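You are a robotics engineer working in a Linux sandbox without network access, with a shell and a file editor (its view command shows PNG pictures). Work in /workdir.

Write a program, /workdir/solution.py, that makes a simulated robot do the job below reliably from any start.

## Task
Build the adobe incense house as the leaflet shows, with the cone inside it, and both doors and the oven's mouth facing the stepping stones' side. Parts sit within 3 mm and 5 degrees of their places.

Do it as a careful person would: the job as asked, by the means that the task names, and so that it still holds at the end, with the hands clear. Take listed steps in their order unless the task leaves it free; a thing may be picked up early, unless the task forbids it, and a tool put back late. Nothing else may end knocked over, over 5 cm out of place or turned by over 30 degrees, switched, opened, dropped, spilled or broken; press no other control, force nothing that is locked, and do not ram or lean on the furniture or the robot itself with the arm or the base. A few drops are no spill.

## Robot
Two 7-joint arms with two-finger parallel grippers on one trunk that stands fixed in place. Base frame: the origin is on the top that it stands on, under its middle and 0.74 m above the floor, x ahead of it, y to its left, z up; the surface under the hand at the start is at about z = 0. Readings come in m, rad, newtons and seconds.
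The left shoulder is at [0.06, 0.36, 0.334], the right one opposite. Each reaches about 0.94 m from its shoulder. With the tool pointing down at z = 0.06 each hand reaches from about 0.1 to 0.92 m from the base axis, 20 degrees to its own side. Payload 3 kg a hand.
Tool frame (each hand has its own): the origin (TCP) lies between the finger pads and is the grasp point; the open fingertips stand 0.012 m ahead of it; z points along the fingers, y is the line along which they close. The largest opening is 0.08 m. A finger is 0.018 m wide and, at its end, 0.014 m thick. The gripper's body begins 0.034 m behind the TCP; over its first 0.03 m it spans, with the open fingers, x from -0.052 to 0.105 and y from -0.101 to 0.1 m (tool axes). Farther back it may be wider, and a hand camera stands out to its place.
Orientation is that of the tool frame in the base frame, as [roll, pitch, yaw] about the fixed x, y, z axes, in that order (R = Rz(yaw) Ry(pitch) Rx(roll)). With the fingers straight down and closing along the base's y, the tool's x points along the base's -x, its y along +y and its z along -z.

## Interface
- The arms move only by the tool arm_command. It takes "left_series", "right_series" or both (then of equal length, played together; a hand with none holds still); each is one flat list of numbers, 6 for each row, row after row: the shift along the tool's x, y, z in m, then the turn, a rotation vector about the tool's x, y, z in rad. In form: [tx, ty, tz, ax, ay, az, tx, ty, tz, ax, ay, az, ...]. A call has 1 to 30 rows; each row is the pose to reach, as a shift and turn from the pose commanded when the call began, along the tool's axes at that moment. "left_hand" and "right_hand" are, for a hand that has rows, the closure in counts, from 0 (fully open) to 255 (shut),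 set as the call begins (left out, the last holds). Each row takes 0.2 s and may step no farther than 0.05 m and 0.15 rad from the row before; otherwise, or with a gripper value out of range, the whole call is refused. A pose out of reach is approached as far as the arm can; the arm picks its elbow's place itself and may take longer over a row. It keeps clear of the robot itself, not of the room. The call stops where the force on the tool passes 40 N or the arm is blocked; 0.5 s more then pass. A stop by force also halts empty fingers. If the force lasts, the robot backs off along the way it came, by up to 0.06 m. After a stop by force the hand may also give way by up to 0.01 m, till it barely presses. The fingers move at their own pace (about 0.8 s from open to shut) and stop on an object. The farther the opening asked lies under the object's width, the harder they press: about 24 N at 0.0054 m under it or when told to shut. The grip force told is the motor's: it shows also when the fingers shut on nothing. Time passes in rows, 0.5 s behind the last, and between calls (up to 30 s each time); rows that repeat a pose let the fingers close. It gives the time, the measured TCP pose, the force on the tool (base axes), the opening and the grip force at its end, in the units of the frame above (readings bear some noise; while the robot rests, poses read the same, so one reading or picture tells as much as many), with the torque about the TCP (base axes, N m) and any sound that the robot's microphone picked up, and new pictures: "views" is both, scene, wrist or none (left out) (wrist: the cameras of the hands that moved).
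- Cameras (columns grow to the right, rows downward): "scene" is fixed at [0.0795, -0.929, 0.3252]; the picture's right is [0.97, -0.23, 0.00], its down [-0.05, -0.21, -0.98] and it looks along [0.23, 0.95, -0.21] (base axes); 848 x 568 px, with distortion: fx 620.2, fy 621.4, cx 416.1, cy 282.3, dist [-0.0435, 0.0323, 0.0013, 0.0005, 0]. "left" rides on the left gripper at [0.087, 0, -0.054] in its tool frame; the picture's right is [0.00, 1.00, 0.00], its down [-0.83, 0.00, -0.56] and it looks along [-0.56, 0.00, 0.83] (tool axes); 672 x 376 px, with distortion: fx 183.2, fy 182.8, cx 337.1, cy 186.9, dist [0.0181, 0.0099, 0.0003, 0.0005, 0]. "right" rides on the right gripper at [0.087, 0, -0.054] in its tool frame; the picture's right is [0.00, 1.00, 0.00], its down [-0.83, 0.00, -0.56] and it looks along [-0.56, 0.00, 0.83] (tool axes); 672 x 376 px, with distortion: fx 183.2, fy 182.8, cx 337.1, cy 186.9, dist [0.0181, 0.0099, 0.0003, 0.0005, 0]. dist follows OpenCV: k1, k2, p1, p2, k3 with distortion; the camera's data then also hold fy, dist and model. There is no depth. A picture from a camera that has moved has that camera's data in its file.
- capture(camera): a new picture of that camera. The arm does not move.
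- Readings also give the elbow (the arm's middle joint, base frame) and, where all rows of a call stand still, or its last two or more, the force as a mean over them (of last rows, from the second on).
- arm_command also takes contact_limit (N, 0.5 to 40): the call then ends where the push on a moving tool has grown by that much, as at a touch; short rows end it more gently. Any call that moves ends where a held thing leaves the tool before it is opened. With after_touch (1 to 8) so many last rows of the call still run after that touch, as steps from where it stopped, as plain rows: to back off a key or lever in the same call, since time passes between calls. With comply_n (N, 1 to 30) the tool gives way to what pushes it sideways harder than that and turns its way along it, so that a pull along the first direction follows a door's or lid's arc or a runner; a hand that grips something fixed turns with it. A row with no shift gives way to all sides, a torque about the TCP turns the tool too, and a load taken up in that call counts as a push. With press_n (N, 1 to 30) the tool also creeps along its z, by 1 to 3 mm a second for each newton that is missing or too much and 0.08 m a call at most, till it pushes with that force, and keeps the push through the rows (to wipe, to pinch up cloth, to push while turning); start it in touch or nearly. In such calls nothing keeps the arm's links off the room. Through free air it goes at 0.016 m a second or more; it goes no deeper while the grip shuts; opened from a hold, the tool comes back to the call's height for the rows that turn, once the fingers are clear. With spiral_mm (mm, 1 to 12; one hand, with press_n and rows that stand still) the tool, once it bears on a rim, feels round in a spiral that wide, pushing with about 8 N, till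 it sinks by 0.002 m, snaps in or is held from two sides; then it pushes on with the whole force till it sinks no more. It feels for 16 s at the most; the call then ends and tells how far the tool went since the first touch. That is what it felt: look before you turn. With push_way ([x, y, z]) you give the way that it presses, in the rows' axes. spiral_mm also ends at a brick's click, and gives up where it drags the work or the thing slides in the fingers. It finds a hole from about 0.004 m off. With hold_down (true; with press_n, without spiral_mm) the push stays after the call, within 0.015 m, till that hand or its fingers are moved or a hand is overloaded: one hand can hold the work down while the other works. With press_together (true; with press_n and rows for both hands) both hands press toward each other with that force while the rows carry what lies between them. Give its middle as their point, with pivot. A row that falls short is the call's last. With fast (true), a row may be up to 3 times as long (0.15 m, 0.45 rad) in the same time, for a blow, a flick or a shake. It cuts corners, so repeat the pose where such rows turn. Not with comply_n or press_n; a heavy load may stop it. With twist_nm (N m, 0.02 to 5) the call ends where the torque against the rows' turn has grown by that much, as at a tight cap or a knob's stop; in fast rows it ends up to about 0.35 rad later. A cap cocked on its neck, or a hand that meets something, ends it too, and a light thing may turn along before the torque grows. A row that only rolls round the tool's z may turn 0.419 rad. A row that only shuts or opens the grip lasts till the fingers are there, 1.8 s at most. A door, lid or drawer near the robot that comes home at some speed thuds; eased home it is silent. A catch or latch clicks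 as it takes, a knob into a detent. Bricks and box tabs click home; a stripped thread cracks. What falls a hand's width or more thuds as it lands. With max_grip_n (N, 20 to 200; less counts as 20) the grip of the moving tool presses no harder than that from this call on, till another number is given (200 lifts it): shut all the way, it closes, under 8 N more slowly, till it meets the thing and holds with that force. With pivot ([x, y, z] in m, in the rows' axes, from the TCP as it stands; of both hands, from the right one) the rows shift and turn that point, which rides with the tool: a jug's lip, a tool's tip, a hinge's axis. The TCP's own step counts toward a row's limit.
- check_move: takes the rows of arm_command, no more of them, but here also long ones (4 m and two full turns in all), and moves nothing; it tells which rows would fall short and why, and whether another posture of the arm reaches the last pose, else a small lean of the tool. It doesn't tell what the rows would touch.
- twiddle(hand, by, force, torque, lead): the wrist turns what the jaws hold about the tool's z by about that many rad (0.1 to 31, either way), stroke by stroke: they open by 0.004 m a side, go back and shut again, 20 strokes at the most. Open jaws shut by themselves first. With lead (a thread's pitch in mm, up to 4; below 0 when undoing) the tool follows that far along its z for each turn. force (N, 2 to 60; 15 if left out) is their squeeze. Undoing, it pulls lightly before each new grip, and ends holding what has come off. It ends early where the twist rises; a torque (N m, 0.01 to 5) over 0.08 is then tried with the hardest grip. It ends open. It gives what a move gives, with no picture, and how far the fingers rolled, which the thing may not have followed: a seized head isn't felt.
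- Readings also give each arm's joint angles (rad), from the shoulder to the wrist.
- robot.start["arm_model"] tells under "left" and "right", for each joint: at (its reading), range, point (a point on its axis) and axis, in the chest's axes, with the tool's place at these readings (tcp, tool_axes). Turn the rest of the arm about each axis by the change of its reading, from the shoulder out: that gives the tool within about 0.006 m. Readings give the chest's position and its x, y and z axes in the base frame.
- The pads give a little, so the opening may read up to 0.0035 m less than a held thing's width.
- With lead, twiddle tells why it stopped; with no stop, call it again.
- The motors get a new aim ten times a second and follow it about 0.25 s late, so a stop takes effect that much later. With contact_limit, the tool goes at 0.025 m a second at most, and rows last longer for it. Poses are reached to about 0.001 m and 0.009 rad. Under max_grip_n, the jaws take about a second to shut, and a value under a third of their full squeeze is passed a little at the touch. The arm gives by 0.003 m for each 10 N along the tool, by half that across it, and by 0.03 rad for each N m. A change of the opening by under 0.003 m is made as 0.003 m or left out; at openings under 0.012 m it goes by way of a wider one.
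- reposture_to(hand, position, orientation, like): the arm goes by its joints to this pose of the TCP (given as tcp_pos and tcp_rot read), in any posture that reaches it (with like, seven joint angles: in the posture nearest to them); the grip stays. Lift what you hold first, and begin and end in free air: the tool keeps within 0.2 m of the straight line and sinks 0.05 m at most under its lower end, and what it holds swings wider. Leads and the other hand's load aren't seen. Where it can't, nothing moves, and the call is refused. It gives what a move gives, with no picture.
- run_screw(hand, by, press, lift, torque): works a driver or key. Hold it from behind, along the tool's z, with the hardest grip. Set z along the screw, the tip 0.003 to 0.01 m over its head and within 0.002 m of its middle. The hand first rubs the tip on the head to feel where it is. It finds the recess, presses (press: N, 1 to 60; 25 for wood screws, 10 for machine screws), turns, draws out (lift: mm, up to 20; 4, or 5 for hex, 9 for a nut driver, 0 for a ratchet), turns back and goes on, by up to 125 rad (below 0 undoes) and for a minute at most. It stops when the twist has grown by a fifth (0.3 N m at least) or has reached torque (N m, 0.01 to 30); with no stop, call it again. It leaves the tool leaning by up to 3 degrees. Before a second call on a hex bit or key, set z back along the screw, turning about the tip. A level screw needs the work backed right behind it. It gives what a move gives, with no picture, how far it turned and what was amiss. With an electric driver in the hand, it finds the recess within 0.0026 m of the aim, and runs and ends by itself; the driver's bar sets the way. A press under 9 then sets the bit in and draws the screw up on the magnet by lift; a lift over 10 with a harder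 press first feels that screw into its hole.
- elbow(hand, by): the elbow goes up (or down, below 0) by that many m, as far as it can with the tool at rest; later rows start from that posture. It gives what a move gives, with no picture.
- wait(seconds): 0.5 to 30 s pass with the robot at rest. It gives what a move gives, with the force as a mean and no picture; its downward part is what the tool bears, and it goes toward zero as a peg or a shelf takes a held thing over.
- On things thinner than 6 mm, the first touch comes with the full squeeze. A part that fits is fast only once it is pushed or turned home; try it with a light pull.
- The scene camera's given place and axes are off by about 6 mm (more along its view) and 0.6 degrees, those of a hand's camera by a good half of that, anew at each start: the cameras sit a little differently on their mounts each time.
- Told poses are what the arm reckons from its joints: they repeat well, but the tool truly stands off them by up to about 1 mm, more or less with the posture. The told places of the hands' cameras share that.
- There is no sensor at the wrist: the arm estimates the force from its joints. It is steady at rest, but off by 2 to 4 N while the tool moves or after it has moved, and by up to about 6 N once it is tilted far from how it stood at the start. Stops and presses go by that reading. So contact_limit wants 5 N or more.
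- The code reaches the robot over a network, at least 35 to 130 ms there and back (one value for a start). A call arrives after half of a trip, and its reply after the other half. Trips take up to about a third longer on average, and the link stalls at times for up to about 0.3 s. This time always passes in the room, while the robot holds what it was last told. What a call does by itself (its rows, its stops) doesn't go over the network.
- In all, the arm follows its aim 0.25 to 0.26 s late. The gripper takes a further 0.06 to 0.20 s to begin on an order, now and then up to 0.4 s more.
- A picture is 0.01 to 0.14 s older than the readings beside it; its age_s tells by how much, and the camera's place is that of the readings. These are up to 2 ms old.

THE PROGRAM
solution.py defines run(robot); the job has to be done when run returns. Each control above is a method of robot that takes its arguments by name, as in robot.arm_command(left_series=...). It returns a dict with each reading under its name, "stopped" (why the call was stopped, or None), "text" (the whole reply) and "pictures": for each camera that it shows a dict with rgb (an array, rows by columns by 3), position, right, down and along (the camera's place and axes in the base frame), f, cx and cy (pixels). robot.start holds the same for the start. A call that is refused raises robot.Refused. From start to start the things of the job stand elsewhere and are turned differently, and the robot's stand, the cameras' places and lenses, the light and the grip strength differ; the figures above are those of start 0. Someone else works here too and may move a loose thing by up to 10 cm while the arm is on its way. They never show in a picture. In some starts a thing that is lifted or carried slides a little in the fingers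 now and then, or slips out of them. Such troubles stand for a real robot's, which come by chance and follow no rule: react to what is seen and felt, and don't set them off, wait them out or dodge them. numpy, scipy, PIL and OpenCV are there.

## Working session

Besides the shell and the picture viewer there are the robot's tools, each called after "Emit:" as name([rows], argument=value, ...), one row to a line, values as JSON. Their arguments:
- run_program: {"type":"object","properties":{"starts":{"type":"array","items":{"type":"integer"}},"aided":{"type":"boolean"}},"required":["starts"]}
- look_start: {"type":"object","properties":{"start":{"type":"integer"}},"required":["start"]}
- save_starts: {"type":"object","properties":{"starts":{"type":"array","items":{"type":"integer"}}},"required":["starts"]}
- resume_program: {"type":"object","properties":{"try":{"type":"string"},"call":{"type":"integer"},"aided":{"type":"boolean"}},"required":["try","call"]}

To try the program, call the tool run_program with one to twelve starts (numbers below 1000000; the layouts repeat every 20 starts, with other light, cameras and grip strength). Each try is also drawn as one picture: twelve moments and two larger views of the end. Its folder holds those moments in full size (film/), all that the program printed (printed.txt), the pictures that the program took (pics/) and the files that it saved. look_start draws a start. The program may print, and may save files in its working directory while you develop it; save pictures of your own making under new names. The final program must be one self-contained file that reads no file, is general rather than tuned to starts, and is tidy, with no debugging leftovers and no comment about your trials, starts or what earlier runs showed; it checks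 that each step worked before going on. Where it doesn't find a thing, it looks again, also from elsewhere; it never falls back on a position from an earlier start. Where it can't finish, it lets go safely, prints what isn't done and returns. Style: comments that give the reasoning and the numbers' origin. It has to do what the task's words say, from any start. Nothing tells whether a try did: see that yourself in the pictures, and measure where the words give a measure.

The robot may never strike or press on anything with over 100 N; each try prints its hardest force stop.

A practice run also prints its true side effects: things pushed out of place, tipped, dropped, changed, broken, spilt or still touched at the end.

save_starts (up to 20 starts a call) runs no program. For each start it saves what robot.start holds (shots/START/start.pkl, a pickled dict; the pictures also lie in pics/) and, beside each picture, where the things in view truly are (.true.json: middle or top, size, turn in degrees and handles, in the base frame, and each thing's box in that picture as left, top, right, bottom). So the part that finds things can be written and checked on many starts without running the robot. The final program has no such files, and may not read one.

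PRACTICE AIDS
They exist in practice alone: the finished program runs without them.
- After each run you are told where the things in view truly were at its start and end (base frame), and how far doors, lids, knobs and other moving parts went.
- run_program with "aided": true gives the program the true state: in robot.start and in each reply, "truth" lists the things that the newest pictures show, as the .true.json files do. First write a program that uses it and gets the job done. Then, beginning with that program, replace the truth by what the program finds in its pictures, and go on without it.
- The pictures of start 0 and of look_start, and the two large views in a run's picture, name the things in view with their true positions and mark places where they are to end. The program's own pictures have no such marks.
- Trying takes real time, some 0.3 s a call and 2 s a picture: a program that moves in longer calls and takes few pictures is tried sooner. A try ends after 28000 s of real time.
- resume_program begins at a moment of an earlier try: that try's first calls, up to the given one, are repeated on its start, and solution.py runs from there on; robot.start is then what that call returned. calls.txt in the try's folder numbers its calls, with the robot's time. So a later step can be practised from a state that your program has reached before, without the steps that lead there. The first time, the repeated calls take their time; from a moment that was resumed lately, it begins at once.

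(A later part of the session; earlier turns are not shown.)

```bash
cd /workdir && cat src/e_find.py
```

```text
# ----------------------------------------------------------------------------
# Finding things
# ----------------------------------------------------------------------------

# A patch is there if this share of it has its colour: the doors are thin teal frames.
PATCH_SHARE = {"teal": 0.04, "soot": 0.15}


class Overview:
    """A view redrawn without distortion, so that a level plane maps to it by a homography."""

    def __init__(self, view):
        self.view = view
        self.lens = np.array([[view.focal[0], 0, view.middle[0]], [0, view.focal[1], view.middle[1]], [0, 0, 1]])
        self.size = view.rgb.shape[1::-1]
        self.tones = cv2.undistort(view.tones, self.lens, view.distortion)
        self.filled = cv2.undistort(np.ones(view.rgb.shape[:2], np.float32), self.lens, view.distortion) > 0.99
        self.covers = {}

    def cover(self, things):
        """A picture of the height at which each sight line meets one of these things."""
        view, (width, height) = self.view, self.size
        pixels = np.mgrid[:height // 4, :width // 4][::-1].reshape(2, -1).T * 4 + 1.5
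        rays = unit(np.c_[(pixels - view.middle) / view.focal, np.ones(len(pixels))]) @ view.camera[:3, :3].T
        depth = np.full(len(rays), np.inf)
        for thing in things + BODY + hand_things(view.tool, view.opening):
            key = id(thing.shape), thing.at.tobytes()
            if key not in self.covers:
                self.covers[key] = cast([thing], view.eye, rays)[0].astype(np.float32)
            depth = np.minimum(depth, self.covers[key])
        heights = np.where(np.isfinite(depth), view.eye[2] + rays[:, 2] * np.minimum(depth, 9), -1)
        heights = ndimage.maximum_filter(np.where(rays[:, 2] < -0.1, heights, 1).reshape(height // 4, width // 4), 3)
        return np.where(self.filled, cv2.resize(heights, self.size, interpolation=cv2.INTER_NEAREST), 1).astype(np.float32)

    def level(self, image, xs, ys, z, outside):
        """What the image shows at the cells of a level grid."""
        grid = np.array([[xs[1] - xs[0], 0, xs[0]], [0, ys[1] - ys[0], ys[0]], [0, 0, z], [0, 0, 1]])
        homography = self.lens @ inverse(self.view.camera)[:3] @ grid
        return cv2.warpPerspective(image, homography, (len(xs), len(ys)), None,
                                   cv2.INTER_LINEAR | cv2.WARP_INVERSE_MAP, borderValue=outside)


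def level_weights(overviews, covers, xs, ys, z):
    """How much each view counts at the cells of a level grid: the nearer the more, and nothing where it is blocked."""
    weights = []
    for overview, cover in zip(overviews, covers):
        eye, along = overview.view.eye, overview.view.camera[:3, 2]
        dx, dy, dz = np.float32(xs - eye[0])[None], np.float32(ys - eye[1])[:, None], z - eye[2]
        clear = (overview.level(cover, xs, ys, z, 1) < z) & (dx * along[0] + dy * along[1] + dz * along[2] > 0.01)
        weights.append(clear * 0.3 ** 2 / np.maximum(dx ** 2 + dy ** 2 + dz ** 2, 0.15 ** 2))
    return np.float32(weights)


def level_scores(overviews, weights, maps, xs, ys, z):
    """How well each cell suits the inside of a thing whose colour the maps show, and the air beside it.

    A point inside a thing has its colour from every side; a point just beside it has
    another colour from at least one side."""
    shares = np.array([overview.level(image, xs, ys, z, 0) for overview, image in zip(overviews, maps)])
    inside = (shares * weights).sum(0) / (weights.sum(0) + 0.15 * np.sqrt(len(overviews)))
    return np.float32([inside, np.where(weights.any(0), 1 - np.where(weights > 0, shares, 1).min(0), 0.7)])


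def section(things, z, half, cell):
    """The colours of some things where a level plane cuts them, on a square grid of cells."""
    axis = np.arange(-half, half + 1) * cell
    points = np.stack(np.broadcast_arrays(axis[None], axis[:, None], z), -1)
    colours = np.full(points.shape[:2], "", "U8")
    for thing in things:
        own = apply(inverse(thing.at), points)
        for piece in thing.shape.pieces:
            near = ((own >= piece.points.min(0)) & (own <= piece.points.max(0))).all(-1)
            near[near] = (own[near] @ piece.planes[:, :3].T + piece.planes[:, 3]).max(1) < 0
            colours[near] = piece.colour
    return colours


def propose(overviews, things, others, area, turns, count=3):
    """The likeliest places (score, pose) in an area (x0, x1, y0, y1) for a rigid group of things.

    Four level sections through the group are scored at every place and turn."""
    points = np.vstack([thing.points for thing in things])
    radius = np.linalg.norm(points[:, :2], axis=1).max()
    cell = 3 * MM if radius < 80 * MM else 5 * MM
    half = int((radius + 10 * MM) / cell) + 1
    xs, ys = (np.arange(low - half * cell, high + half * cell, cell) for low, high in (area[:2], area[2:]))
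    covers = [overview.cover(others) for overview in overviews]
    size = [fft.next_fast_len(len(axis), True) for axis in (ys, xs)]
    maps, layers = {}, []
    for z in points[:, 2].min() + np.ptp(points[:, 2]) * np.array([0.18, 0.3, 0.65, 0.95]):
        weights = level_weights(overviews, covers, xs, ys, z)
        # The section is cut three times finer than the grid, so that thin things keep their weight.
        colours = section(things, z, 3 * half + 1, cell / 3)
        for colour in sorted(set(np.unique(colours)) & set(COLOURS)):
            if colour not in maps:
                maps[colour] = [np.float32(membership(colour, overview.tones)) for overview in overviews]
            scores = level_scores(overviews, weights, maps[colour], xs, ys, z)
            away = ndimage.distance_transform_edt(colours != colour) * cell / 3
            masks = [cv2.blur(np.float32(mask), (3, 3)) for mask in (away == 0, (away > 2 * MM) & (away < 9 * MM))]
            share = (away == 0).sum() / np.isin(colours, list(COLOURS)).sum()
            layers.append((min(1, 0.15 + share), fft.rfft2(scores, size), masks))
    best = np.zeros((len(ys) - 2 * half, len(xs) - 2 * half))
    best_turn = np.zeros_like(best)
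    for turn in turns:
        matrix = cv2.getRotationMatrix2D((3 * half + 1.0,) * 2, -turn / DEG, 1)
        total = 0
        for weight, spectra, masks in layers:
            kernels = np.array([cv2.warpAffine(mask, matrix, mask.shape)[1::3, 1::3] for mask in masks])
            kernels /= kernels.sum((1, 2), keepdims=True) + 1e-6
            means = fft.irfft2(spectra * fft.rfft2(kernels, size).conj(), size)
            total = total + weight * np.log(means[:, :best.shape[0], :best.shape[1]].prod(0) + 0.1)
        total = np.exp(total / sum(layer[0] for layer in layers)) - 0.1
        best_turn[total > best] = turn
        best = np.maximum(best, total)
    found = []
    for _ in range(count):
        row, column = np.unravel_index(best.argmax(), best.shape)
        found.append((best[row, column], flat_pose(xs[column + half], ys[row + half], best_turn[row, column])))
        cv2.circle(best, (int(column), int(row)), min(half, int(50 * MM / cell)), 0, -1)
    return found


def colour_match(views, things, others):
    """For each colour of the things: how many pixels should show it, and the share that do."""
    tally = {}
    for view in views:
        pixels = view.project(np.vstack([thing.points for thing in things]))
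        low, high = np.maximum(pixels.min(0), 1), np.minimum(pixels.max(0), np.array(view.rgb.shape[1::-1]) - 2)
        if (high - low).min() < 2:
            continue
        step = max(1.0, np.sqrt(np.prod(high - low) / 2500))
        pixels = np.mgrid[low[0]:high[0]:step, low[1]:high[1]:step].reshape(2, -1).T
        _, index, colours = cast(things + others + BODY + hand_things(view.tool, view.opening), view.eye, view.rays(pixels))
        own = (index >= 0) & (index < len(things))
        for colour in set(colours[own]) & set(COLOURS):
            shares = membership(colour, sample(view.tones, pixels[own & (colours == colour)]))
            tally[colour] = tally.get(colour, 0) + np.array([len(shares), shares.sum()]) * step ** 2
    return {colour: (area, matched / area) for colour, (area, matched) in tally.items()}


def nearest_views(views, things, others, count):
    """The views that show the most of the things' outlines."""
    centre = np.mean([thing.centre for thing in things], axis=0)
    views = [view for view in views if view.inside(view.project(centre), -60)]
    shown = [sum(len(visible_outline(view, thing, others, 6)[0]) for thing in things) for view in views]
    return [views[number] for number in np.argsort(shown)[::-1][:count] if shown[number] > 2]


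def settle(views, things, others, slack=5 * MM, reaches=(6, 4, 2.5, 2)):
    """Fit a group that rests on something level; gives the share of its outline that is borne out."""
    freedom = Freedom(things, flat_pose(*things[0].centre[:2]), (slack, slack, 0.6 * MM), (0, 0, 8 * DEG))
    if views:
        fit(views, [freedom], others, reaches)
    return freedom.support if views and freedom.seen >= 12 else 0.0


def refit(views, things, others, frame, shifts, turns):
    """Fit a group that most likely is where it was; gives its freedom.

    A wide search may snap onto a neighbouring edge, so it counts only where it is borne out as well as a narrow one."""
    freedoms = [Freedom([thing.moved(thing.at) for thing in things], frame, shifts, turns) for _ in range(2)]
    fit(views, freedoms[:1], others)
    fit(views, freedoms[1:], others, (2.5, 2, 2))
    best = max(freedoms, key=lambda freedom: freedom.support)
    for thing, fitted in zip(things, best.things):
        thing.at = fitted.at
    return best


def locate(overviews, things, others, area, turns, sketch=None, count=5):
    """The group at its best-supported place in the area, and that support.

    The true place has at least 70 % of its outline on edges; look-alikes stay well under that."""
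    views = [overview.view for overview in overviews]
    best = None, 0.0
    proposals = propose(overviews, sketch or things, others, area, turns, count)
    for score, at in proposals:
        if score < max(0.2, 0.65 * proposals[0][0]) or best[1] > 0.75:
            break
        trial = [thing.moved(at @ thing.at) for thing in things]
        support = settle(nearest_views(views, trial, others, 5), trial, others)
        if support > best[1]:
            best = trial, support
    return best


def patch_evidence(views, thing, others):
    """A door's teal or the mouth's black counts for a pose where it shows, and against it where it is missing."""
    return sum(area * (share - PATCH_SHARE[colour])
               for colour, (area, share) in colour_match(views, [thing], others).items() if colour in PATCH_SHARE)


def edge_evidence(views, thing, others):
    """Each point of the outline counts for a pose if it lies on an edge, and otherwise against it; rims count most."""
    total = 0.0
    for view in views:
        outline = visible_outline(view, thing, others, 1.5)
        if len(outline[0]):
            total += (measure_edges(view, thing, outline, 1.5)[2] - 0.4) @ np.where(outline[4], 1, 0.4)
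    return total


def has_patch(thing):
    return any(piece.colour in PATCH_SHARE for piece in thing.shape.pieces)


def heading_margin(views, thing, others, ways):
    """Turn the thing to the best of so many headings that look alike; gives the lead of that one."""
    turns = np.arange(ways) * 2 * np.pi / ways
    evidence = patch_evidence if has_patch(thing) else edge_evidence
    scores = np.array([evidence(views, thing.moved(thing.at @ flat_pose(0, 0, turn)), others) for turn in turns])
    best = scores.argmax()
    thing.at = thing.at @ flat_pose(0, 0, turns[best])
    return scores[best] - scores[np.abs(wrap(turns - turns[best])) > 45 * DEG].max()


def borne_out(views, thing, others):
    """How many points of the thing's outline the views show, and the share of them that lie on an edge."""
    freedom = Freedom([thing.moved(thing.at)], thing.at, (0, 0, 0), (0, 0, 0))
    fit(views, [freedom], others, (2.5,))
    return freedom.seen, freedom.support


CELL = 3 * MM
QUARTER_TURNS = Rotation.create_group("O")


def colour_maps(overviews, part):
    colours = {piece.colour for piece in part.shape.pieces}
    return [np.float32(np.max([membership(colour, overview.tones) for colour in colours], 0)) for overview in overviews]


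def colour_spots(overviews, part, others):
    """Up to three places where a lost part's colours show with nothing known to account for them, likeliest first."""
    xs, ys = np.arange(-0.05, 0.7, CELL), np.arange(-0.65, 0.65, CELL)
    covers, maps = [overview.cover(others) for overview in overviews], colour_maps(overviews, part)
    # It may lie on the table or on one of the bases. Few parts roll farther than 0.2 m.
    scores = np.max([level_scores(overviews, level_weights(overviews, covers, xs, ys, z), maps, xs, ys, z)[0]
                     for z in (6 * MM, 20 * MM)], 0)
    scores = cv2.GaussianBlur(scores, (0, 0), 1.5) / (1 + (np.hypot(xs - part.centre[0], ys[:, None] - part.centre[1]) / 0.25) ** 2)
    for _ in range(3):
        row, column = np.unravel_index(scores.argmax(), scores.shape)
        if scores[row, column] > 0.25:
            print(f"     spot {part.name} {scores[row, column]:.2f} {xs[column]:.3f} {ys[row]:.3f}")  # DEV
            yield np.array([xs[column], ys[row], 0])
        cv2.circle(scores, (int(column), int(row)), int(60 * MM / CELL), 0, -1)


def colour_volumes(overviews, part, others, point):
    """For a box of cells round a point: the level scores for a part's colours, the heights above what is
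    known to be there, and the box's first corner."""
    xs, ys, zs = point[0] + np.arange(-50, 51) * CELL, point[1] + np.arange(-50, 51) * CELL, np.arange(-1, 45) * CELL
    covers, maps = [overview.cover(others) for overview in overviews], colour_maps(overviews, part)
    # These views are so near that a single one would count as proof.
    inside, beside = np.transpose([level_scores(overviews, level_weights(overviews, covers, xs, ys, z) / 4, maps, xs, ys, z)
                                   for z in zs], (1, 3, 2, 0))
    inside[..., 0], beside[..., 0] = -1, 0.7
    ground = top_heights(others, np.stack(np.broadcast_arrays(xs[:, None], ys, 0), -1).reshape(-1, 3))
    return inside, beside, zs - ground.reshape(len(xs), len(ys), 1), np.array([xs[0], ys[0], zs[0]])


def rough_poses(part, inside, beside, heights, corner, level):
    """The three likeliest poses of a part, either lying level on one of its six sides or anyhow.

    A crowd of random poses climbs toward those in which the part's inside has its colour and the air beside it has not."""
    random, shape = np.random.default_rng(0), part.shape
    shell = shape.scatter(2 * MM, 8 * MM)
    outward = unit(np.transpose([shape.distance(shell + axis * MM) - shape.distance(shell - axis * MM) for axis in (X, Y, Z)]))
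    probes = shape.bulk - shape.centre, shell - shape.centre

    def score(centres, turns):
        body, air = (((turns.as_matrix() @ own.T + (centres - corner)[..., None]) / CELL).transpose(1, 0, 2) for own in probes)
        coloured, clear, height = (ndimage.map_coordinates(volume, cells, order=1, mode="nearest")
                                   for volume, cells in ((inside, body), (beside, air), (heights, body)))
        # Views from above tell nothing of the air over and under a part, and leave its height open;
        # but it most likely lies on something that is known.
        sideways = (1.05 - (turns.as_matrix()[:, 2] @ outward.T) ** 2) ** 2
        floating = np.clip(height.min(1) / (12 * MM), 0.1, 1)
        return np.maximum(coloured.mean(1), 0) ** 1.5 * np.average(clear, 1, sideways) * (1 - 0.4 * floating)

    cells = np.indices(inside.shape).reshape(3, -1).T * CELL
    chances = np.maximum(inside, 0).ravel() ** 4 * np.exp(-np.linalg.norm(cells - (0.15, 0.15, 0), axis=1) / 0.05)
    centres = corner + random.choice(cells, 2400, p=chances / chances.sum())
    axes = Z if level else np.ones(3)
    turns = Rotation.from_rotvec(random.normal(0, 4, centres.shape) * axes) * QUARTER_TURNS[random.integers(24, size=len(centres))]
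    scores = score(centres, turns)
    for step in np.geomspace(1, 0.05, 70):
        trial = centres + random.normal(0, step * shape.radius / 5, centres.shape)
        trial_turns = Rotation.from_rotvec(random.normal(0, step * 0.4, centres.shape) * axes) * turns
        scores = np.c_[scores, score(trial, trial_turns)]
        better, kept = scores.argmax(1)[:, None] > 0, np.argsort(-scores.max(1))[:int(len(scores) * 0.965)]
        centres, scores = np.where(better, trial, centres)[kept], scores.max(1)[kept]
        turns = Rotation.from_quat(np.where(better, trial_turns.as_quat(), turns.as_quat())[kept])
    found = []
    for centre, turn, own_score in zip(centres, turns.as_rotvec(), scores):
        trial = part.moved(pose(centre, turn) @ pose(-shape.centre))
        if own_score > max(0.5 * scores[0], 0.12) and all(overlap(trial, other) < 0.7 for other in found):
            found.append(trial)
            print(f"       rough {level} {own_score:.2f}", show(pose(centre, turn))) if len(found) < 4 and os.environ.get("V") else 0  # DEV
    return found[:3]


def look_alikes(thing):
    """The thing, turned about its middle in each way that leaves the box round it much the same."""
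    size, middle, found = thing.shape.high - thing.shape.low, pose(thing.shape.centre), {}
    for turn in QUARTER_TURNS:
        axes = turn.as_matrix().round() + 0.0
        if np.abs(np.abs(axes) @ size - size).max() < 14 * MM:
            key = axes[:, 2] if thing.name in ROUND + ("oven",) else np.abs(axes[:, 0]) if thing.name == "beam" else axes
            found.setdefault(key.tobytes(), thing.moved(thing.at @ middle @ pose(turn=turn.as_rotvec()) @ inverse(middle)))
    return list(found.values())


def toppled(wall, others):
    """How a wall may lie that has keeled over where it last stood: leaning on something, flat, or hanging over an edge."""
    found = []
    for lean, shift in itertools.product((50, 70, 90, 108, -50, -70, -90, -108), (-8, 0, 8)):
        trial = wall.moved(flat_pose(*wall.at[:2, 3], yaw_of(wall.at)) @ pose(Y * shift * MM, X * lean * DEG))
        points = trial.points
        found.append(wall.moved(lifted(trial.at, np.max(top_heights([other for other in others if other.name not in HOLDS], points) - points[:, 2]))))
    return found


def recognise(overviews, part, others, point):
    """The evidence for a part's best pose near a point, any way up, that pose's support, and the part in that pose."""
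    views = [overview.view for overview in overviews]

    def judged(trial, reaches):
        fit(views, [freedom := Freedom([trial], pose(trial.centre), [5 * MM] * 3, [10 * DEG] * 3)], others, reaches)
        if any(overlap(trial, other) > 0.6 for other in others):
            return 0, 0, trial
        # Where nothing tells one end from the other, upright is likeliest. The oven's mouth is left for later.
        evidence = edge_evidence(views, trial, others) + 8 * trial.at[2, 2]
        if has_patch(trial) and trial.name != "oven":
            evidence += patch_evidence(views, trial, others) / 4
        return evidence, freedom.support, trial

    volumes = colour_volumes(overviews, part, others, point)
    trials = rough_poses(part, *volumes, True) + rough_poses(part, *volumes, False) if volumes[0].max() > 0.4 else []
    if np.linalg.norm((part.centre - point)[:2]) < 0.15:
        trials.append(part.moved(part.at))
        # In a heap of walls the colours do not tell where one ends.
        if "wall" in part.name and tilt_of(part.at) < 30 * DEG:
            trials += sorted(toppled(part, others), key=lambda trial: -edge_evidence(views, trial, others))[:24]
    results = [judged(trial, (8, 5, 3, 2)) for trial in trials] or [(0, 0, None)]
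    for _ in range(2):
        best = max(results, key=lambda result: result[0])
        if best[1] > 0.35:
            results += [judged(trial, (6, 4, 2.5, 2)) for trial in look_alikes(best[2])]
            print("     alikes", part.name, *[f"{e:.0f}/{s:.2f}/{tilt_of(t.at) / DEG:.0f}" for e, s, t in sorted(results, key=lambda result: -result[0])[:8]])  # DEV
        if max(result[0] for result in results) < best[0] + 20:
            break
    return max(results, key=lambda result: result[0])
```

```bash
cd /workdir && cat src/h_world.py && cat dev/t65.py dev/off.py dev/t64.py
```

```text
# ----------------------------------------------------------------------------
# What is on the table, and where each part belongs
# ----------------------------------------------------------------------------

WORK_AREA = (0.0, 0.62, -0.56, 0.55)
FREE_LIFT = 12 * MM
# Parts whose outline fits at several headings, though only one of them is right.
LOOK_ALIKE_WAYS = {"door wall": 2, "roof": 2, "room": 4, "oven": 24, "cactus": 2}
# The things to find, large ones first, and what lies in the slots of each (kind, x, y, z in mm).
INVENTORY = [("leaflet", []), ("leaflet", []), ("plinth", []),
             ("rack", [("door wall", 0, -44, 9), ("plain wall", 0, 0, 9), ("short wall", -36, 44, 9), ("short wall", 36, 44, 9)]),
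             ("board", [("beam", 0, y, 14) for y in (-38, 0, 38)]),
             ("barrel", []), ("roof", []), ("room", []), ("cactus", []), ("oven", []), ("holder", []), ("chimney", []), ("cone", [])]
# A leaflet is found by its lower edge: paper on one side, table on the other.
LEAFLET_FOOT = Shape([block((-24, 24), (-235, 235), (0, 4), "table"), block((0, 25), (-210, 210), (0, 4), "cream")])
# Beyond the work area stand other kits, which are not looked at, with their leaflets at the back.
UNSURVEYED = [Thing("unsurveyed", Shape([block((0, 900), ys, (0, 120), ""), block((450, 900), ys, (0, 265), "")]), np.eye(4))
              for ys in ((-900, -590), (590, 900))]


class Seat:
    """A place in the house: the pose in the plinth's frame, and how deep the part sinks in there.

    Guides are the parts that bound it along the plinth's x and y. They have play of their own,
    so the seat goes with them."""

    def __init__(self, name, kind, at, z, depth, turn=0, guides=((), ())):
        self.name, self.kind, self.depth, self.guides = name, kind, depth * MM, guides
        self.at = flat_pose(at[0] * MM, at[1] * MM, turn * DEG, z * MM)
        ways = 24 if kind in ROUND else 1 if kind in LOOK_ALIKE_WAYS else 2
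        self.turns = [flat_pose(0, 0, 2 * np.pi * way / ways) for way in range(ways)]


def in_house(x, y):
    return HOUSE_AT[0] + x, HOUSE_AT[1] + y


LONG_WALLS, SHORT_WALLS = ("door wall", "plain wall"), ("left wall", "right wall")
# The leaflet's steps, in its order. In the 14 mm plinth the slots are 6 mm deep, the round recesses 7 mm.
SEATS = [
    Seat("incense holder", "holder", HOUSE_AT, 7, 7),
    Seat("incense cone", "cone", HOUSE_AT, 15, 8, guides=(["incense holder"],) * 2),
    Seat("door wall", "door wall", in_house(0, -33), 8, 6),
    Seat("plain wall", "plain wall", in_house(0, 33), 8, 6),
    Seat("left wall", "short wall", in_house(-51, 0), 8, 66.7, 90, ((), LONG_WALLS)),
    Seat("right wall", "short wall", in_house(51, 0), 8, 66.7, 90, ((), LONG_WALLS)),
    Seat("left beam", "beam", in_house(-26, 0), 54, 20.7, 90, (LONG_WALLS, ())),
    Seat("right beam", "beam", in_house(26, 0), 54, 20.7, 90, (LONG_WALLS, ())),
    Seat("middle beam", "beam", in_house(0, 0), 54, 20.7, 90, (LONG_WALLS, ())),
    Seat("flat roof", "roof", HOUSE_AT, 64, 10.7, guides=(SHORT_WALLS, LONG_WALLS)),
    Seat("upper room", "room", in_house(*BLOCK_AT), 70.4, 14.2, guides=(["flat roof"],) * 2),
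    Seat("chimney pot", "chimney", in_house(*SPIGOT_AT), 70.4, 9.3, guides=(["flat roof"],) * 2),
    # The oven before the cactus, which would be in the hand's way.
    Seat("dome oven", "oven", OVEN_AT, 7, 7),
    Seat("cactus", "cactus", CACTUS_AT, 7, 7),
]


class Item(Thing):
    """A thing of the job, and what is known of it."""

    def __init__(self, kind, at, base=None):
        super().__init__(kind, SHAPES[kind], at)
        self.base = base  # The item that it stands on and moves with.
        self.level = at[2, 3]  # The height of what it stands on.
        self.found = False
        self.in_doubt = False  # It may have left its place or fallen over, and needs a close look.
        self.lift = FREE_LIFT  # How far it has to go straight up before it is free.
        self.views = []  # The views that show it where it is now.
        self.heading_known = kind not in LOOK_ALIKE_WAYS

    @property
    def upright(self):
        return tilt_of(self.at) < 6 * DEG


def at_rest(part, bases):
    """A fitted pose without its noise: square to the table if it nearly is, and on what it nearly touches.

    A beam's roll and a round part's spin cannot be seen, and are set level."""
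    axes, middle = part.at[:3, :3], part.shape.centre
    if part.name == "beam":
        axes = axes @ pose(turn=X * np.arctan2(-axes[2, 1], axes[2, 2]))[:3, :3]
    elif part.name in ROUND + ("oven",) and abs(axes[2, 2]) < 0.99:
        axes = axes @ flat_pose(0, 0, np.arctan2(-axes[2, 0], axes[2, 1]))[:3, :3]
    up = axes @ axes[2].round()
    if np.linalg.norm(up - Z) < 2.5 * DEG:
        axes = pose(turn=np.cross(up, Z))[:3, :3] @ axes
    at = pose(part.centre, Rotation.from_matrix(axes).as_rotvec()) @ pose(-middle)
    points = part.moved(at).points
    gap = np.min(points[:, 2] - top_heights(bases, points))
    return lifted(at, -gap) if abs(gap) < 2 * MM else at


def levelled(group):
    """Copies of a base and of what it carries, standing square on the table."""
    at = group[0].at
    change = flat_pose(*at[:2, 3], yaw_of(at)) @ inverse(at) if group[0].name not in HOLDS else np.eye(4)
    return [item.moved(change @ item.at) for item in group]


class World:
    def __init__(self):
        self.items, self.seated = [], {}
        self.views, self.overviews = [], []  # Of the latest survey.
        self.chance = np.random.default_rng(0)
        for kind, riders in INVENTORY:
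            # Until it is found, a thing is as likely to be anywhere round the middle of the work area.
            base = Item(kind, flat_pose(np.mean(WORK_AREA[:2]), 0))
            self.items += [base] + [Item(name, base.at @ pose(np.array(at) * MM), base) for name, *at in riders]
        self.parts = [item for item in self.items if item.name in HOLDS]
        self.plinth = next(item for item in self.items if item.name == "plinth")

    def apart_from(self, things):
        return [item for item in self.items if item.found and item not in things] + UNSURVEYED

    def occluders(self, things):
        return [thing for thing in self.apart_from(things) if thing not in UNSURVEYED]

    def group(self, base):
        return [base] + [item for item in self.items if item.base is base]

    def loose(self, kind):
        """The parts of a kind that are yet to be placed; one that sits badly in the house comes before all others."""
        parts = [item for item in self.items if item.name == kind and item.found and item not in self.seated.values()]
        return [part for part in parts if part.base is self.plinth] or parts

    def strays(self, kind):
        """Parts that have fallen over, or lie on the plinth out of their turn; the topmost first."""
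        return sorted((part for part in self.parts if part.found and part not in self.seated.values()
                       and (not part.upright or part.base is self.plinth and part.name != kind)), key=lambda part: -part.centre[2])

    def all_found(self):
        return all(item.found for item in self.parts + [self.plinth])

    def open_seats(self):
        return [seat for seat in SEATS if seat.name not in self.seated]

    def built_from(self, seat):
        """The parts that sit in this seat and in later ones, in the leaflet's order."""
        return [self.seated[other.name] for other in SEATS[SEATS.index(seat):] if other.name in self.seated]

    def goal(self, seat):
        """Where the seat is now, in the base frame."""
        at = seat.at.copy()
        for axis, guides in enumerate(seat.guides):
            shifts = [(inverse(self.plinth.at) @ self.seated[other.name].at - other.at)[axis, 3]
                      for other in SEATS if other.name in guides and other.name in self.seated]
            at[axis, 3] += np.mean(shifts) if shifts else 0
        return self.plinth.at @ at

    def guides(self, seat):
        return [part for name, part in self.seated.items() if any(name in names for names in seat.guides)]

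    def goals(self, seat):
        return [(0, self.goal(seat) @ turn) for turn in seat.turns]

    def is_bare(self, views, part, point):
        """Whether the views show nothing but table where the part would stand, and round it."""
        radius = part.shape.radius / MM + 12
        patch = Thing("patch", Shape([turned([(radius, 0), (radius, 0.5)], "shaded table", sides=12)]), flat_pose(*point[:2]))
        area, share = colour_match(views, [patch], self.apart_from([])).get("shaded table", (0, 0))
        return area > 100 and share > 0.8

    def free_spots(self, part):
        """Goals (cost, pose) on open table; turned as in the house, the part is easiest to take on from there."""
        obstacles = Obstacles(self.apart_from([]))
        radius = part.shape.radius / MM
        probe = Shape([turned([(radius, 0), (radius, 10)], "", sides=12)])
        ranked = []
        for x, y in itertools.product(np.arange(0.2, 0.45, 0.02), np.arange(-0.32, 0.46, 0.02)):
            room = obstacles.gap([Thing("probe", probe, flat_pose(x, y))], 70 * MM, table=False)
            if room > 25 * MM:
                ranked.append(((70 * MM - room) / (20 * MM) + np.hypot(x - 0.32, y / 2) / 0.08, x, y))
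        spots = []
        for cost, x, y in sorted(ranked):
            if len(spots) < 9 and all(np.hypot(x - a, y - b) > 0.07 for _, a, b in spots):
                spots += [(cost, x, y)] * int(self.is_bare(self.views, part, (x, y)))
        yaw = yaw_of(self.plinth.at)
        # A little chance keeps a part from going to and fro between two spots, neither of which serves.
        return [(cost + abs(turn) / 45 * (part.upright and part.name in LOOK_ALIKE_WAYS) + self.chance.uniform(0, 2),
                 flat_pose(x, y, yaw + turn * DEG)) for cost, x, y in spots for turn in range(-180, 180, 30)]

    def misfit(self, seat, part):
        """How far a part is off its seat, as a share of the 3 mm and 5 degrees that are allowed."""
        offs = [inverse(self.plinth.at @ seat.at @ turn) @ part.at for turn in seat.turns]
        centre = part.shape.centre
        off = min(offs, key=lambda matrix: abs(yaw_of(matrix)))
        angle = tilt_of(off) if part.name in ROUND else Rotation.from_matrix(off[:3, :3]).magnitude()
        return max(np.linalg.norm(apply(off, centre) - centre) / (3 * MM), angle / (5 * DEG))

    def update(self, views, held=None):
        """Check all that is known against a survey's views, and search them for the rest."""
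        self.views, self.overviews = views, [Overview(view) for view in views]
        self.plinth.in_doubt = False
        groups = [self.group(item) for item in self.items if item.base is None and item is not held]
        moved = [group for group in groups if group[0].found and not self.still_there(views, group)]
        for group in moved:
            print("  not where it was:", group[0].name)  # DEV
            group[0].in_doubt = group[0].name in HOLDS
            for item in group:
                item.found = False
        for group in groups:
            if not group[0].found:
                self.search(group)
        for group in moved:
            # A base that is found nowhere else has lost some of what it carried, or lies under it.
            for item in group:
                item.found |= group[0].name not in HOLDS
        for part in self.items:
            if part.found and part.base and not self.shown(views, part):
                print("  has left its base:", part.name)  # DEV
                part.in_doubt = True

    def still_there(self, views, group):
        trial, others = levelled(group), self.apart_from(group)
        showing = nearest_views(views, trial, others, 5)
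        if not showing or group[0].name == "leaflet":
            return True
        if settle(showing, trial, others) < 0.62:
            return False
        for item, fitted in zip(group, trial):
            item.at = fitted.at
        return True

    def shown(self, views, part):
        """Whether the views leave the part's pose unrefuted. Chance edges bear out up to half of an outline."""
        others = self.apart_from([part])
        seen, support = borne_out(nearest_views(views, [part], others, 5), part, others)
        print(f"     shown {part.name} {seen:.0f} {support:.2f}")  # DEV
        return seen < 50 or support > 0.6

    def search(self, group):
        base = group[0]
        level = flat_pose(*base.at[:2, 3], yaw_of(base.at)) if len(group) > 1 else base.at
        template = [item.moved(inverse(level) @ item.at) for item in group]
        others = self.occluders(group)
        if base.name == "leaflet":
            # A leaflet is only to be kept clear of, so a poorer fit will do.
            needed = 0.45
            trial, support = locate(self.overviews, template, others, (0.35, 0.62, -0.9, 0.4), np.arange(-15, 16, 3) * DEG,
                                    [Thing("leaflet", LEAFLET_FOOT, np.eye(4))])
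        else:
            needed = 0.66
            turns = [0] if base.name in ROUND + ("oven",) else np.arange(0, 360, 10) * DEG
            trial, support = locate(self.overviews, template, others, WORK_AREA, turns)
        print("  search", base.name, f"{support:.2f}", show(trial[0].at) if trial else None)  # DEV
        if support < needed:
            return
        for item, fitted in zip(group, trial):
            item.at, item.found, item.views = fitted.at, True, list(self.views)
            item.heading_known = item.name not in LOOK_ALIKE_WAYS or item in self.seated.values()
        base.level, base.lift = 0.0, FREE_LIFT

    def likely_places(self):
        """Where a close look is due: at each part in doubt, then wherever a lost one may lie."""
        yield from (part.centre * (1, 1, 0) for part in self.parts if part.found and part.in_doubt)
        for part in self.parts:
            if not part.found:
                yield from colour_spots(self.overviews, part, self.occluders([]))
                yield part.centre * (1, 1, 0)

    def release(self, part):
        """The part is no longer on its base, nor in a seat."""
        part.base = None
        self.seated = {name: other for name, other in self.seated.items() if other is not part}

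    def lose(self, part):
        self.release(part)
        part.found, part.in_doubt = False, True

    def identify(self, views, point, held):
        """Sort out what lies round a point, from close views of it."""
        def away(thing):
            return np.linalg.norm((thing.centre - point)[:2])

        for base in self.items:
            if base.found and base.name not in HOLDS and away(base) < 0.2:
                self.still_there(views, self.group(base))
        for part in self.parts:
            if part.found and part is not held and away(part) < 0.15:
                if (part.in_doubt and away(part) < 0.06) or not self.shown(views, part):
                    self.confirm(views, part)
        overviews = [Overview(view) for view in views]
        while lost := {part.name: part for part in sorted(self.parts, key=away, reverse=True) if not part.found}:
            # The clearest is taken first, and then counts as hiding part of the others.
            results = [(*recognise(overviews, part, self.occluders([]), point), part) for part in lost.values()]
            print("  identify", show(pose(point)), *[f"| {p.name} {e:.0f} {s:.2f} {show(t.at) if t else ''}" for e, s, t, p in results])  # DEV
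            evidence, support, trial, part = max(results, key=lambda result: result[0] * (result[1] > 0.7))
            if support <= 0.7 or evidence < 25:
                break
            part.heading_known = part.name not in LOOK_ALIKE_WAYS
            self.register(views, part, trial)
            # Seen from one side only, a pose is not to be trusted yet.
            part.in_doubt = away(part) > 0.06

    def confirm(self, views, part):
        """Keep a part that is still on its base, if perhaps nudged; any other has to be recognised anew."""
        trial, base = part.moved(part.at), part.base
        fit(views, [freedom := Freedom([trial], pose(part.centre), [2 * MM] * 3, [3 * DEG] * 3)], self.apart_from([part]))
        print(f"  confirm {part.name} {freedom.seen:.0f} {freedom.support:.2f}", show(trial.at @ inverse(part.at)))  # DEV
        self.lose(part)
        if base and freedom.support > 0.7:
            self.register(views, part, trial)

    def register(self, views, part, trial):
        """Take a part as lying like the trial, on the base that is under it, and in a seat if it sits there."""
        bases = [item for item in self.items if item.found and item.name in ("plinth", "rack", "board")]
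        part.at = at = at_rest(trial, bases)
        part.level, part.lift, part.views = at[2, 3], FREE_LIFT, list(views)
        part.found, part.in_doubt = True, False
        part.base = next((base for base in bases if top_heights([base], part.centre[None])[0] > 0), None)
        if part.upright and not part.heading_known:
            part.heading_known = self.judge_heading(part) and part.name != "oven"
        for seat in self.open_seats():
            if seat.kind == part.name and np.linalg.norm((self.goal(seat) - at)[:3, 3]) < 15 * MM:
                part.lift = seat.depth + 5 * MM
                if part.heading_known and self.misfit(seat, part) < 0.85:
                    self.seated[seat.name] = part
        print("  registered", part.name, show(part.at), part.base and part.base.name, part in self.seated.values())  # DEV

    def judge_heading(self, part):
        """Turn the part to the heading that its views bear out; tells whether they leave no doubt."""
        others = self.apart_from([part])
        views = nearest_views(part.views, [part], others, 6)
        margin = heading_margin(views, part, others, LOOK_ALIKE_WAYS[part.name])
        settle(views, [part], others)
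        print("  heading", part.name, f"{margin:.0f}", show(part.at))  # DEV
        # Wrong headings lead by up to 5, from noise alone.
        return margin > 14

    def measure(self, views, part, with_heading=True):
        """Fit a resting part to close views."""
        before = part.at
        part.at = lifted(before, part.level - before[2, 3])
        freedom = refit(views, [part], self.apart_from([part]), pose(part.centre),
                        (5 * MM, 5 * MM, 0.7 * MM), (0, 0, 8 * DEG * with_heading))
        record("measure " + part.name, views[-1], self, [freedom])  # DEV
        # The newest view counts by itself too: the part may have been moved since the others were taken.
        seen, support = borne_out(views[-1:], part, self.apart_from([part]))
        print(f"       newest {seen:.0f} {support:.2f}")  # DEV
        if freedom.support < 0.6 or (seen > 25 and support < 0.5):
            part.at, part.in_doubt = before, True
            raise Trouble(f"the {part.name} is not where it was seen")

    def measure_house(self, view, without=()):
        """Fit the plinth and all on it to a view. A slight tilt takes up what is left of the camera's error."""
        house = [item for item in self.group(self.plinth) if item not in without]
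        trial = levelled(house)
        whole = refit([view], trial, self.apart_from(house), trial[0].at, (3 * MM, 3 * MM, 1 * MM), np.array([0.3, 0.3, 2]) * DEG)
        if whole.support < 0.6:
            record("house", view, self, [whole])  # DEV
            self.plinth.in_doubt = True
            raise Trouble("the plinth is not where it was seen")
        for item, fitted in zip(house, trial):
            item.at = fitted.at
        record("house", view, self, [whole])  # DEV
        self.check_house(view, without)

    def check_house(self, view, without=()):
        """Make sure that the plinth and each part on it are where they are taken to be."""
        for item in self.group(self.plinth):
            outline = visible_outline(view, item, self.apart_from([item]))
            # Marks are left out, as they vanish against the house's dark inside.
            outline = [column[~outline[4]] for column in outline]
            points = apply(item.at, outline[0])
            if len(points) > 30 and item not in without:
                reach = max(2.5, view.focal[0] * MM / np.median(np.linalg.norm(points - view.eye, axis=1)))
                # Chance edges bear out up to half of an outline; a true one has over 80 %, unless little of it is in view.
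                if np.mean(measure_edges(view, item, outline, reach)[2] > 0) < (0.6 if len(points) > 100 else 0.45):
                    item.in_doubt = True
                    raise Trouble(f"the {item.name} is no longer in its place")

    def measure_guides(self, view, seat):
        guides = self.guides(seat)
        if guides:
            freedoms = [Freedom([guide], guide.at, (0.4 * MM, 0.4 * MM, 0), (0, 0, 0.4 * DEG)) for guide in guides]
            fit([view], freedoms, self.apart_from(guides), (2.5, 2))
            record("guides", None, self, freedoms)  # DEV

    def wall_spread(self, view):
        """How far out the top of each long wall leans from the house's middle."""
        walls = [self.seated[name] for name in LONG_WALLS]
        trials = [wall.moved(wall.at) for wall in walls]
        for wall, trial in zip(walls, trials):
            refit([view], [trial], self.apart_from([wall]), wall.at @ pose((0, 0, 6 * MM)), (0, 0, 0), (3 * DEG, 0, 0))
        tops = [apply(inverse(self.plinth.at) @ trial.at, (0, 0, 66 * MM)) for trial in trials]
        return np.abs(np.array(tops)[:, 1] - HOUSE_AT[1] * MM)

    def check_surroundings(self, view, part):
        """Someone may have moved a neighbour, perhaps into the hand's way."""
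        for base in self.items:
            if base.found and base.base is None and base is not part and base.name not in ("leaflet", "barrel"):
                group = self.group(base)
                area, share = max(colour_match([view], group, self.apart_from(group)).values(), default=(0, 1))
                if area > 150 and share < 0.6: print(f"     neighbour {base.name} {area:.0f} {share:.2f}")  # DEV
                if area > 150 and share < 0.15 and np.linalg.norm(base.centre - view.eye) < 0.35:
                    raise Trouble(f"the {base.name} is not where it was seen")
exec(open('/workdir/dev/rl.py').read())
run=sys.argv[1]; r=Rec(run); C=pickle.load(open(glob.glob(f'/workdir/runs/{run}/calls.pkl')[0],'rb')); L=open(glob.glob(f'/workdir/runs/{run}/log.txt')[0]).read().split('\n')
caps=[c for c in C if c[0]=='capture']; d=[i for i,l in enumerate(L) if l.startswith('DROP')][0]
ids=[i for i,l in enumerate(L) if l.startswith('  identify') and i>d]; sv=[i for i,l in enumerate(L) if l.startswith('  look plan') and i>d][0]
nums=[n for n,c in enumerate(caps) if sv<=c[1]<=ids[0]]; views=[r.view(n) for n in nums]; print(nums)
k=max(k for k,x in enumerate(r.R) if caps[x[1]][1]<d); w=World(); T=r.things(k)
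for it in w.items:
    m=[t for t in T if t.name==it.name]
    if m: it.at=m[0].at; it.found=True; T.remove(m[0])
point=np.array([float(x) for x in L[ids[0]].split('[')[1].split()[:3]])*MM
tr={(t['name'],tuple(t['centre']),t['tilt']) for n in nums for t in caps[n][3]['truth'] if 'wall' in t['name']}; print(tr)
for p in w.parts:
    if 'wall' in p.name: w.lose(p)
if len(sys.argv)>2: exec(open(sys.argv[2]).read())
else:
    t0=time.time(); w.identify(views,point,None); print(time.time()-t0,[(p.name,p.centre*1000) for p in w.parts if 'wall' in p.name and p.found])
sheet([draw(v,[p for p in w.parts if 'wall' in p.name and p.found],[i for i in w.items if i.found and 'wall' not in i.name],2,(620,480)) for v in views],3,f'/workdir/pics/{run[-3:]}.png')
# offline world helpers
exec(open('/workdir/dev/dl.py').read())
exec(open('/workdir/dev/hook.py').read().split('def record')[0])
exec(open('/workdir/dev/plan_dry.py').read())
import collections
class R:
    class Refused(Exception): pass
    def check_move(s,**k): return {}
LAY=pickle.load(open('/workdir/dev/layouts.pkl','rb'))
def setup(st):
    r=R(); r.start=pickle.load(open(f'/workdir/shots/{st}/start.pkl','rb')); arms=[Arm(r,h) for h in SIDE]
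    for a in arms:
        t=tool_at(a.home); a.reply=dict(a.reply); a.reply[a.hand+'_tcp_pos']=t[:3,3]; a.reply[a.hand+'_tcp_rot']=Rotation.from_matrix(t[:3,:3]).as_euler('xyz')
    return arms,dry(r,LAY[st],arms,True)
def P6(v): return pose(np.array(v[:3])*MM,np.array(v[3:])*DEG)
exec(open('/workdir/dev/off.py').read())
arms,w=setup(8); part=w.loose('door wall')[0]; part.base=None; part.at=P6([265.9,275.6,26.4,78.2,-90.5,-64.1])
t0=time.time(); p=plan_push(arms,part,w); print(time.time()-t0)
w.loose('plain wall')[0].found=False
t0=time.time(); p=plan_push(arms,part,w); print(time.time()-t0)
```

```bash
cd /workdir && cat src/f_arm.py
```

```text
# ----------------------------------------------------------------------------
# The arms
# ----------------------------------------------------------------------------

class Trouble(Exception):
    """A step did not go as planned; the message tells what was seen or felt."""


FINGERS_DOWN = np.diag([-1.0, 1.0, -1.0, 1.0])
FULL_OPENING = 0.08
RISE = np.array([0, 0, 1.0, 0, 0, 0])
# Joint angles at home: the shoulder is wound so that the elbow is upright once the arm has swung in to the work.
HOME_POSTURE = [0.48, -0.25, -1.16, 2.1, -0.25, 1.16, -1.79]
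# A shoulder that has turned over goes back by way of two postures with the upper arm nearly upright.
# By the arm's model the hand then sinks 60 mm; on the direct way it would swing 0.3 m down and out.
UNWINDING = [[-2.66, 0.25, 1.98, 2.1, -0.25, 1.16, -1.79], [-1.4, -0.1, 0.6, 2.1, 0.1, 1.1, -2.0]]


def stance(x, y, z, heading=0.0, pitch=0.0, roll=0.0):
    """A pose of the tool. With no pitch or roll the fingers point straight down.

    The heading is the way the hand's camera looks, and counts whole turns of the wrist.
    Pitch swings the fingers that way, roll swings them along their closing line."""
    return np.array([x, y, z, heading, pitch, roll], float)


def tool_at(at):
    return pose(at[:3], Rotation.from_euler("ZYX", at[3:] * (1, -1, 1)).as_rotvec()) @ FINGERS_DOWN


def stance_of(tool, near):
    """The stance of a tool pose, with the heading that lies nearest to `near`."""
    axes = tool @ FINGERS_DOWN
    heading = near + wrap(np.arctan2(axes[1, 0], axes[0, 0]) - near)
    return stance(*tool[:3, 3], heading, np.arcsin(np.clip(axes[2, 0], -1, 1)), np.arctan2(axes[2, 1], axes[2, 2]))


def fingers_of(at):
    """The way that the fingers point."""
    (sin_h, sin_p, sin_r), (cos_h, cos_p, cos_r) = np.sin(at[3:]), np.cos(at[3:])
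    return np.array([sin_p * cos_r * cos_h - sin_r * sin_h, sin_p * cos_r * sin_h + sin_r * cos_h, -cos_p * cos_r])


def raised(at, height, along_fingers=False):
    """The stance brought up to a height: straight up, or back along the fingers."""
    way = fingers_of(at) if along_fingers else Z
    return at + max(height - at[2], 0) * stance(*way / way[2])


def likeness(stances, other):
    """1 for the same stance, falling to nothing over the distance in which an arm's reach can differ."""
    return np.exp(-(((stances - other) / (0.04, 0.04, 0.04, 0.45, 0.25, 0.25)) ** 2).sum(-1))


def steps_along(start, waypoints, step, turn, holds=0):
    """Stances along straight legs, no more than `step` and `turn` apart, repeated at corners and at the end."""
    found = []
    for end, following in zip(waypoints, list(waypoints[1:]) + [waypoints[-1]]):
        change = end - start
        count = int(max(np.linalg.norm(change[:3]) / step, np.linalg.norm(change[3:]) / turn)) + 1
        found += [start + change * number / count for number in range(1, count + 1)]
        if unit(change[:3]) @ unit((following - end)[:3]) < 0.8:
            found += [end] * holds
        start = end
    return found


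class Arm:
    """Every move is reckoned from the measured pose, which takes out the arm's steady error."""

    def __init__(self, robot, hand):
        self.robot, self.hand, self.side = robot, hand, SIDE[hand]
        self.reply = robot.start
        self.mount = Mount(robot.start, hand)
        # Out of the other arm's way, 80 mm above the leaflets, and turned to the middle of the headings in use.
        self.home = stance(0.44, 0.72 * self.side, 0.36, -70 * DEG * self.side)
        self.setbacks = []  # Stances at which something has gone wrong.

    @property
    def tool(self):
        return tool_pose(self.reply, self.hand)

    @property
    def opening(self):
        return self.reply[self.hand + "_grip_width"]

    @property
    def stance(self):
        return self.stance_for(self.tool)

    @property
    def at_home(self):
        return np.linalg.norm(self.stance[:3] - self.home[:3]) < 0.02

    def easiest_heading(self, point):
        """By the arm's model the wrist turns 164 degrees either way from here."""
        x, y = point[:2] - SHOULDER[self.hand]
        return np.arctan2(y, x) - self.side * 45 * DEG

    def stance_for(self, tool):
        return stance_of(tool, self.easiest_heading(tool[:2, 3] - 0.207 * tool[:2, 2]))

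    def strain(self, at):
        """A rough cost of how near a stance lies to the ends of the joints' ranges; infinite beyond them."""
        # By the arm's model the last joint lies 0.207 m behind the fingers and 0.088 m beside the wrist,
        # which can be 0.21 to 0.72 m from the shoulder; a swivelled elbow gains a little more.
        fingers = fingers_of(at)
        slant = np.arccos(-fingers[2])
        joint = at[:3] - 0.207 * fingers
        twist = abs(at[3] - self.easiest_heading(joint))
        joint -= (*SHOULDER[self.hand], 0.334)
        outward = joint * (1, 1, 0)
        reach = np.linalg.norm(joint - 0.088 * unit(outward - fingers * (fingers @ outward)))
        if not 0.15 < reach < 0.7 or twist > 170 * DEG or slant > 62 * DEG:
            return np.inf
        return (max(0.28 - reach, 0) / 0.02 + max(reach - 0.55, 0) / 0.05 + max(twist - 125 * DEG, 0) / (12 * DEG)
                + twist / (360 * DEG) + slant / (12 * DEG) + sum(2.5 * likeness(at, other) for other in self.setbacks))

    def series(self, stances):
        rows, turn = [], np.zeros(3)
        for at in stances:
            change = inverse(self.tool) @ tool_at(at)
            short = Rotation.from_matrix(change[:3, :3]).as_rotvec()
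            # Past half a turn the rotation vector has to grow on, or the wrist would go round the other way.
            turn = min((short, short - 2 * np.pi * unit(short)), key=lambda option: np.linalg.norm(option - turn))
            rows += [*change[:3, 3], *turn]
        return {self.hand + "_series": [float(value) for value in rows]}

    def can_follow(self, waypoints):
        for step in (0.1, 0.15, 0.2, 0.3):
            rows = steps_along(self.stance, waypoints, step, 4 * step)
            if len(rows) <= 30:
                break
        try:
            reply = self.robot.check_move(**self.series(rows))
        except self.robot.Refused as refusal:
            print(f"The {self.hand} arm's way cannot be checked: {refusal}")
            return False
        if self.hand + " hand would fall short" in reply: show_check(self.hand, rows, reply)  # DEV
        return self.hand + " hand would fall short" not in reply

    def play(self, rows, **options):
        """Run through the rows; gives the reason if the arm stopped on the way."""
        for first in range(0, len(rows), 24):
            part = rows[first:first + 24]
            self.reply = self.robot.arm_command(**self.series(part), **options)
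            if self.reply["stopped"]:
                return self.reply["stopped"]
            miss = stance_of(self.tool, part[-1][3]) - part[-1]
            if np.linalg.norm(miss[:3]) > 7 * MM or np.linalg.norm(miss[3:]) > 0.035:
                print("short", show(part[-1]), show(self.stance), self.reply["text"][-330:])  # DEV
                self.setbacks.append(rows[-1])
                raise Trouble(f"the {self.hand} arm fell short of its aim")
        return None

    def go(self, *waypoints, step=0.04):
        """Through free air. The arm runs a row late, so corners are held for two more rows."""
        stopped = self.play(steps_along(self.stance, waypoints, step, 0.11, 2))
        if stopped:
            raise Trouble(f"the {self.hand} arm stopped: {stopped}")

    def trim(self, at):
        """Close in on a stance. The joints stick and slip, so half a millimetre is the best to hope for."""
        for _ in range(3):
            miss = self.stance - at
            if np.linalg.norm(miss[:2]) < 0.5 * MM and abs(miss[2]) < 0.7 * MM and np.linalg.norm(miss[3:]) < 0.4 * DEG:
                break
            self.go(at)
        print("     trim", show(self.stance - at))  # DEV

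    def feel(self, at, step):
        """Move with care, `step` to a row; tells whether the hand met something on the way."""
        # 7 N is just above the error of the arm's force reading.
        stopped = self.play(steps_along(self.stance, [at], step, 0.05, 1), contact_limit=7)
        print("     feel", show(self.stance - at), bool(stopped), self.reply[self.hand + "_wrist_force"], self.opening)  # DEV
        return bool(stopped)

    def grip(self, opening):
        closure = int(round(255 * (1 - opening / FULL_OPENING)))
        self.reply = self.robot.arm_command(**{self.hand + "_series": [0.0] * 6, self.hand + "_hand": closure})

    def look(self):
        self.reply = self.robot.wait(seconds=0.5)
        return View({**self.reply, "pictures": self.robot.capture(camera=self.hand)["pictures"]}, self.hand, self.mount)

    def settle_home(self):
        """Go to the home pose by the joints, which also puts a wandering elbow back in its place."""
        angles = Rotation.from_matrix(tool_at(self.home)[:3, :3]).as_euler("xyz")
        swing, lean = self.reply[self.hand + "_joint angles"][:2]
        for posture in UNWINDING * (swing < -1.6 and lean > 0) + [HOME_POSTURE]:
            try:
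                self.reply = self.robot.reposture_to(hand=self.hand, position=self.home[:3].tolist(),
                                                     orientation=angles.tolist(), like=posture)
            except self.robot.Refused as refusal:
                print(f"The {self.hand} arm keeps its posture: {refusal}")
                return
            print("     posture", self.hand, self.reply[self.hand + "_joint angles"])  # DEV
            if self.reply["stopped"]:
                raise Trouble(f"the {self.hand} arm stopped: {self.reply['stopped']}")
```

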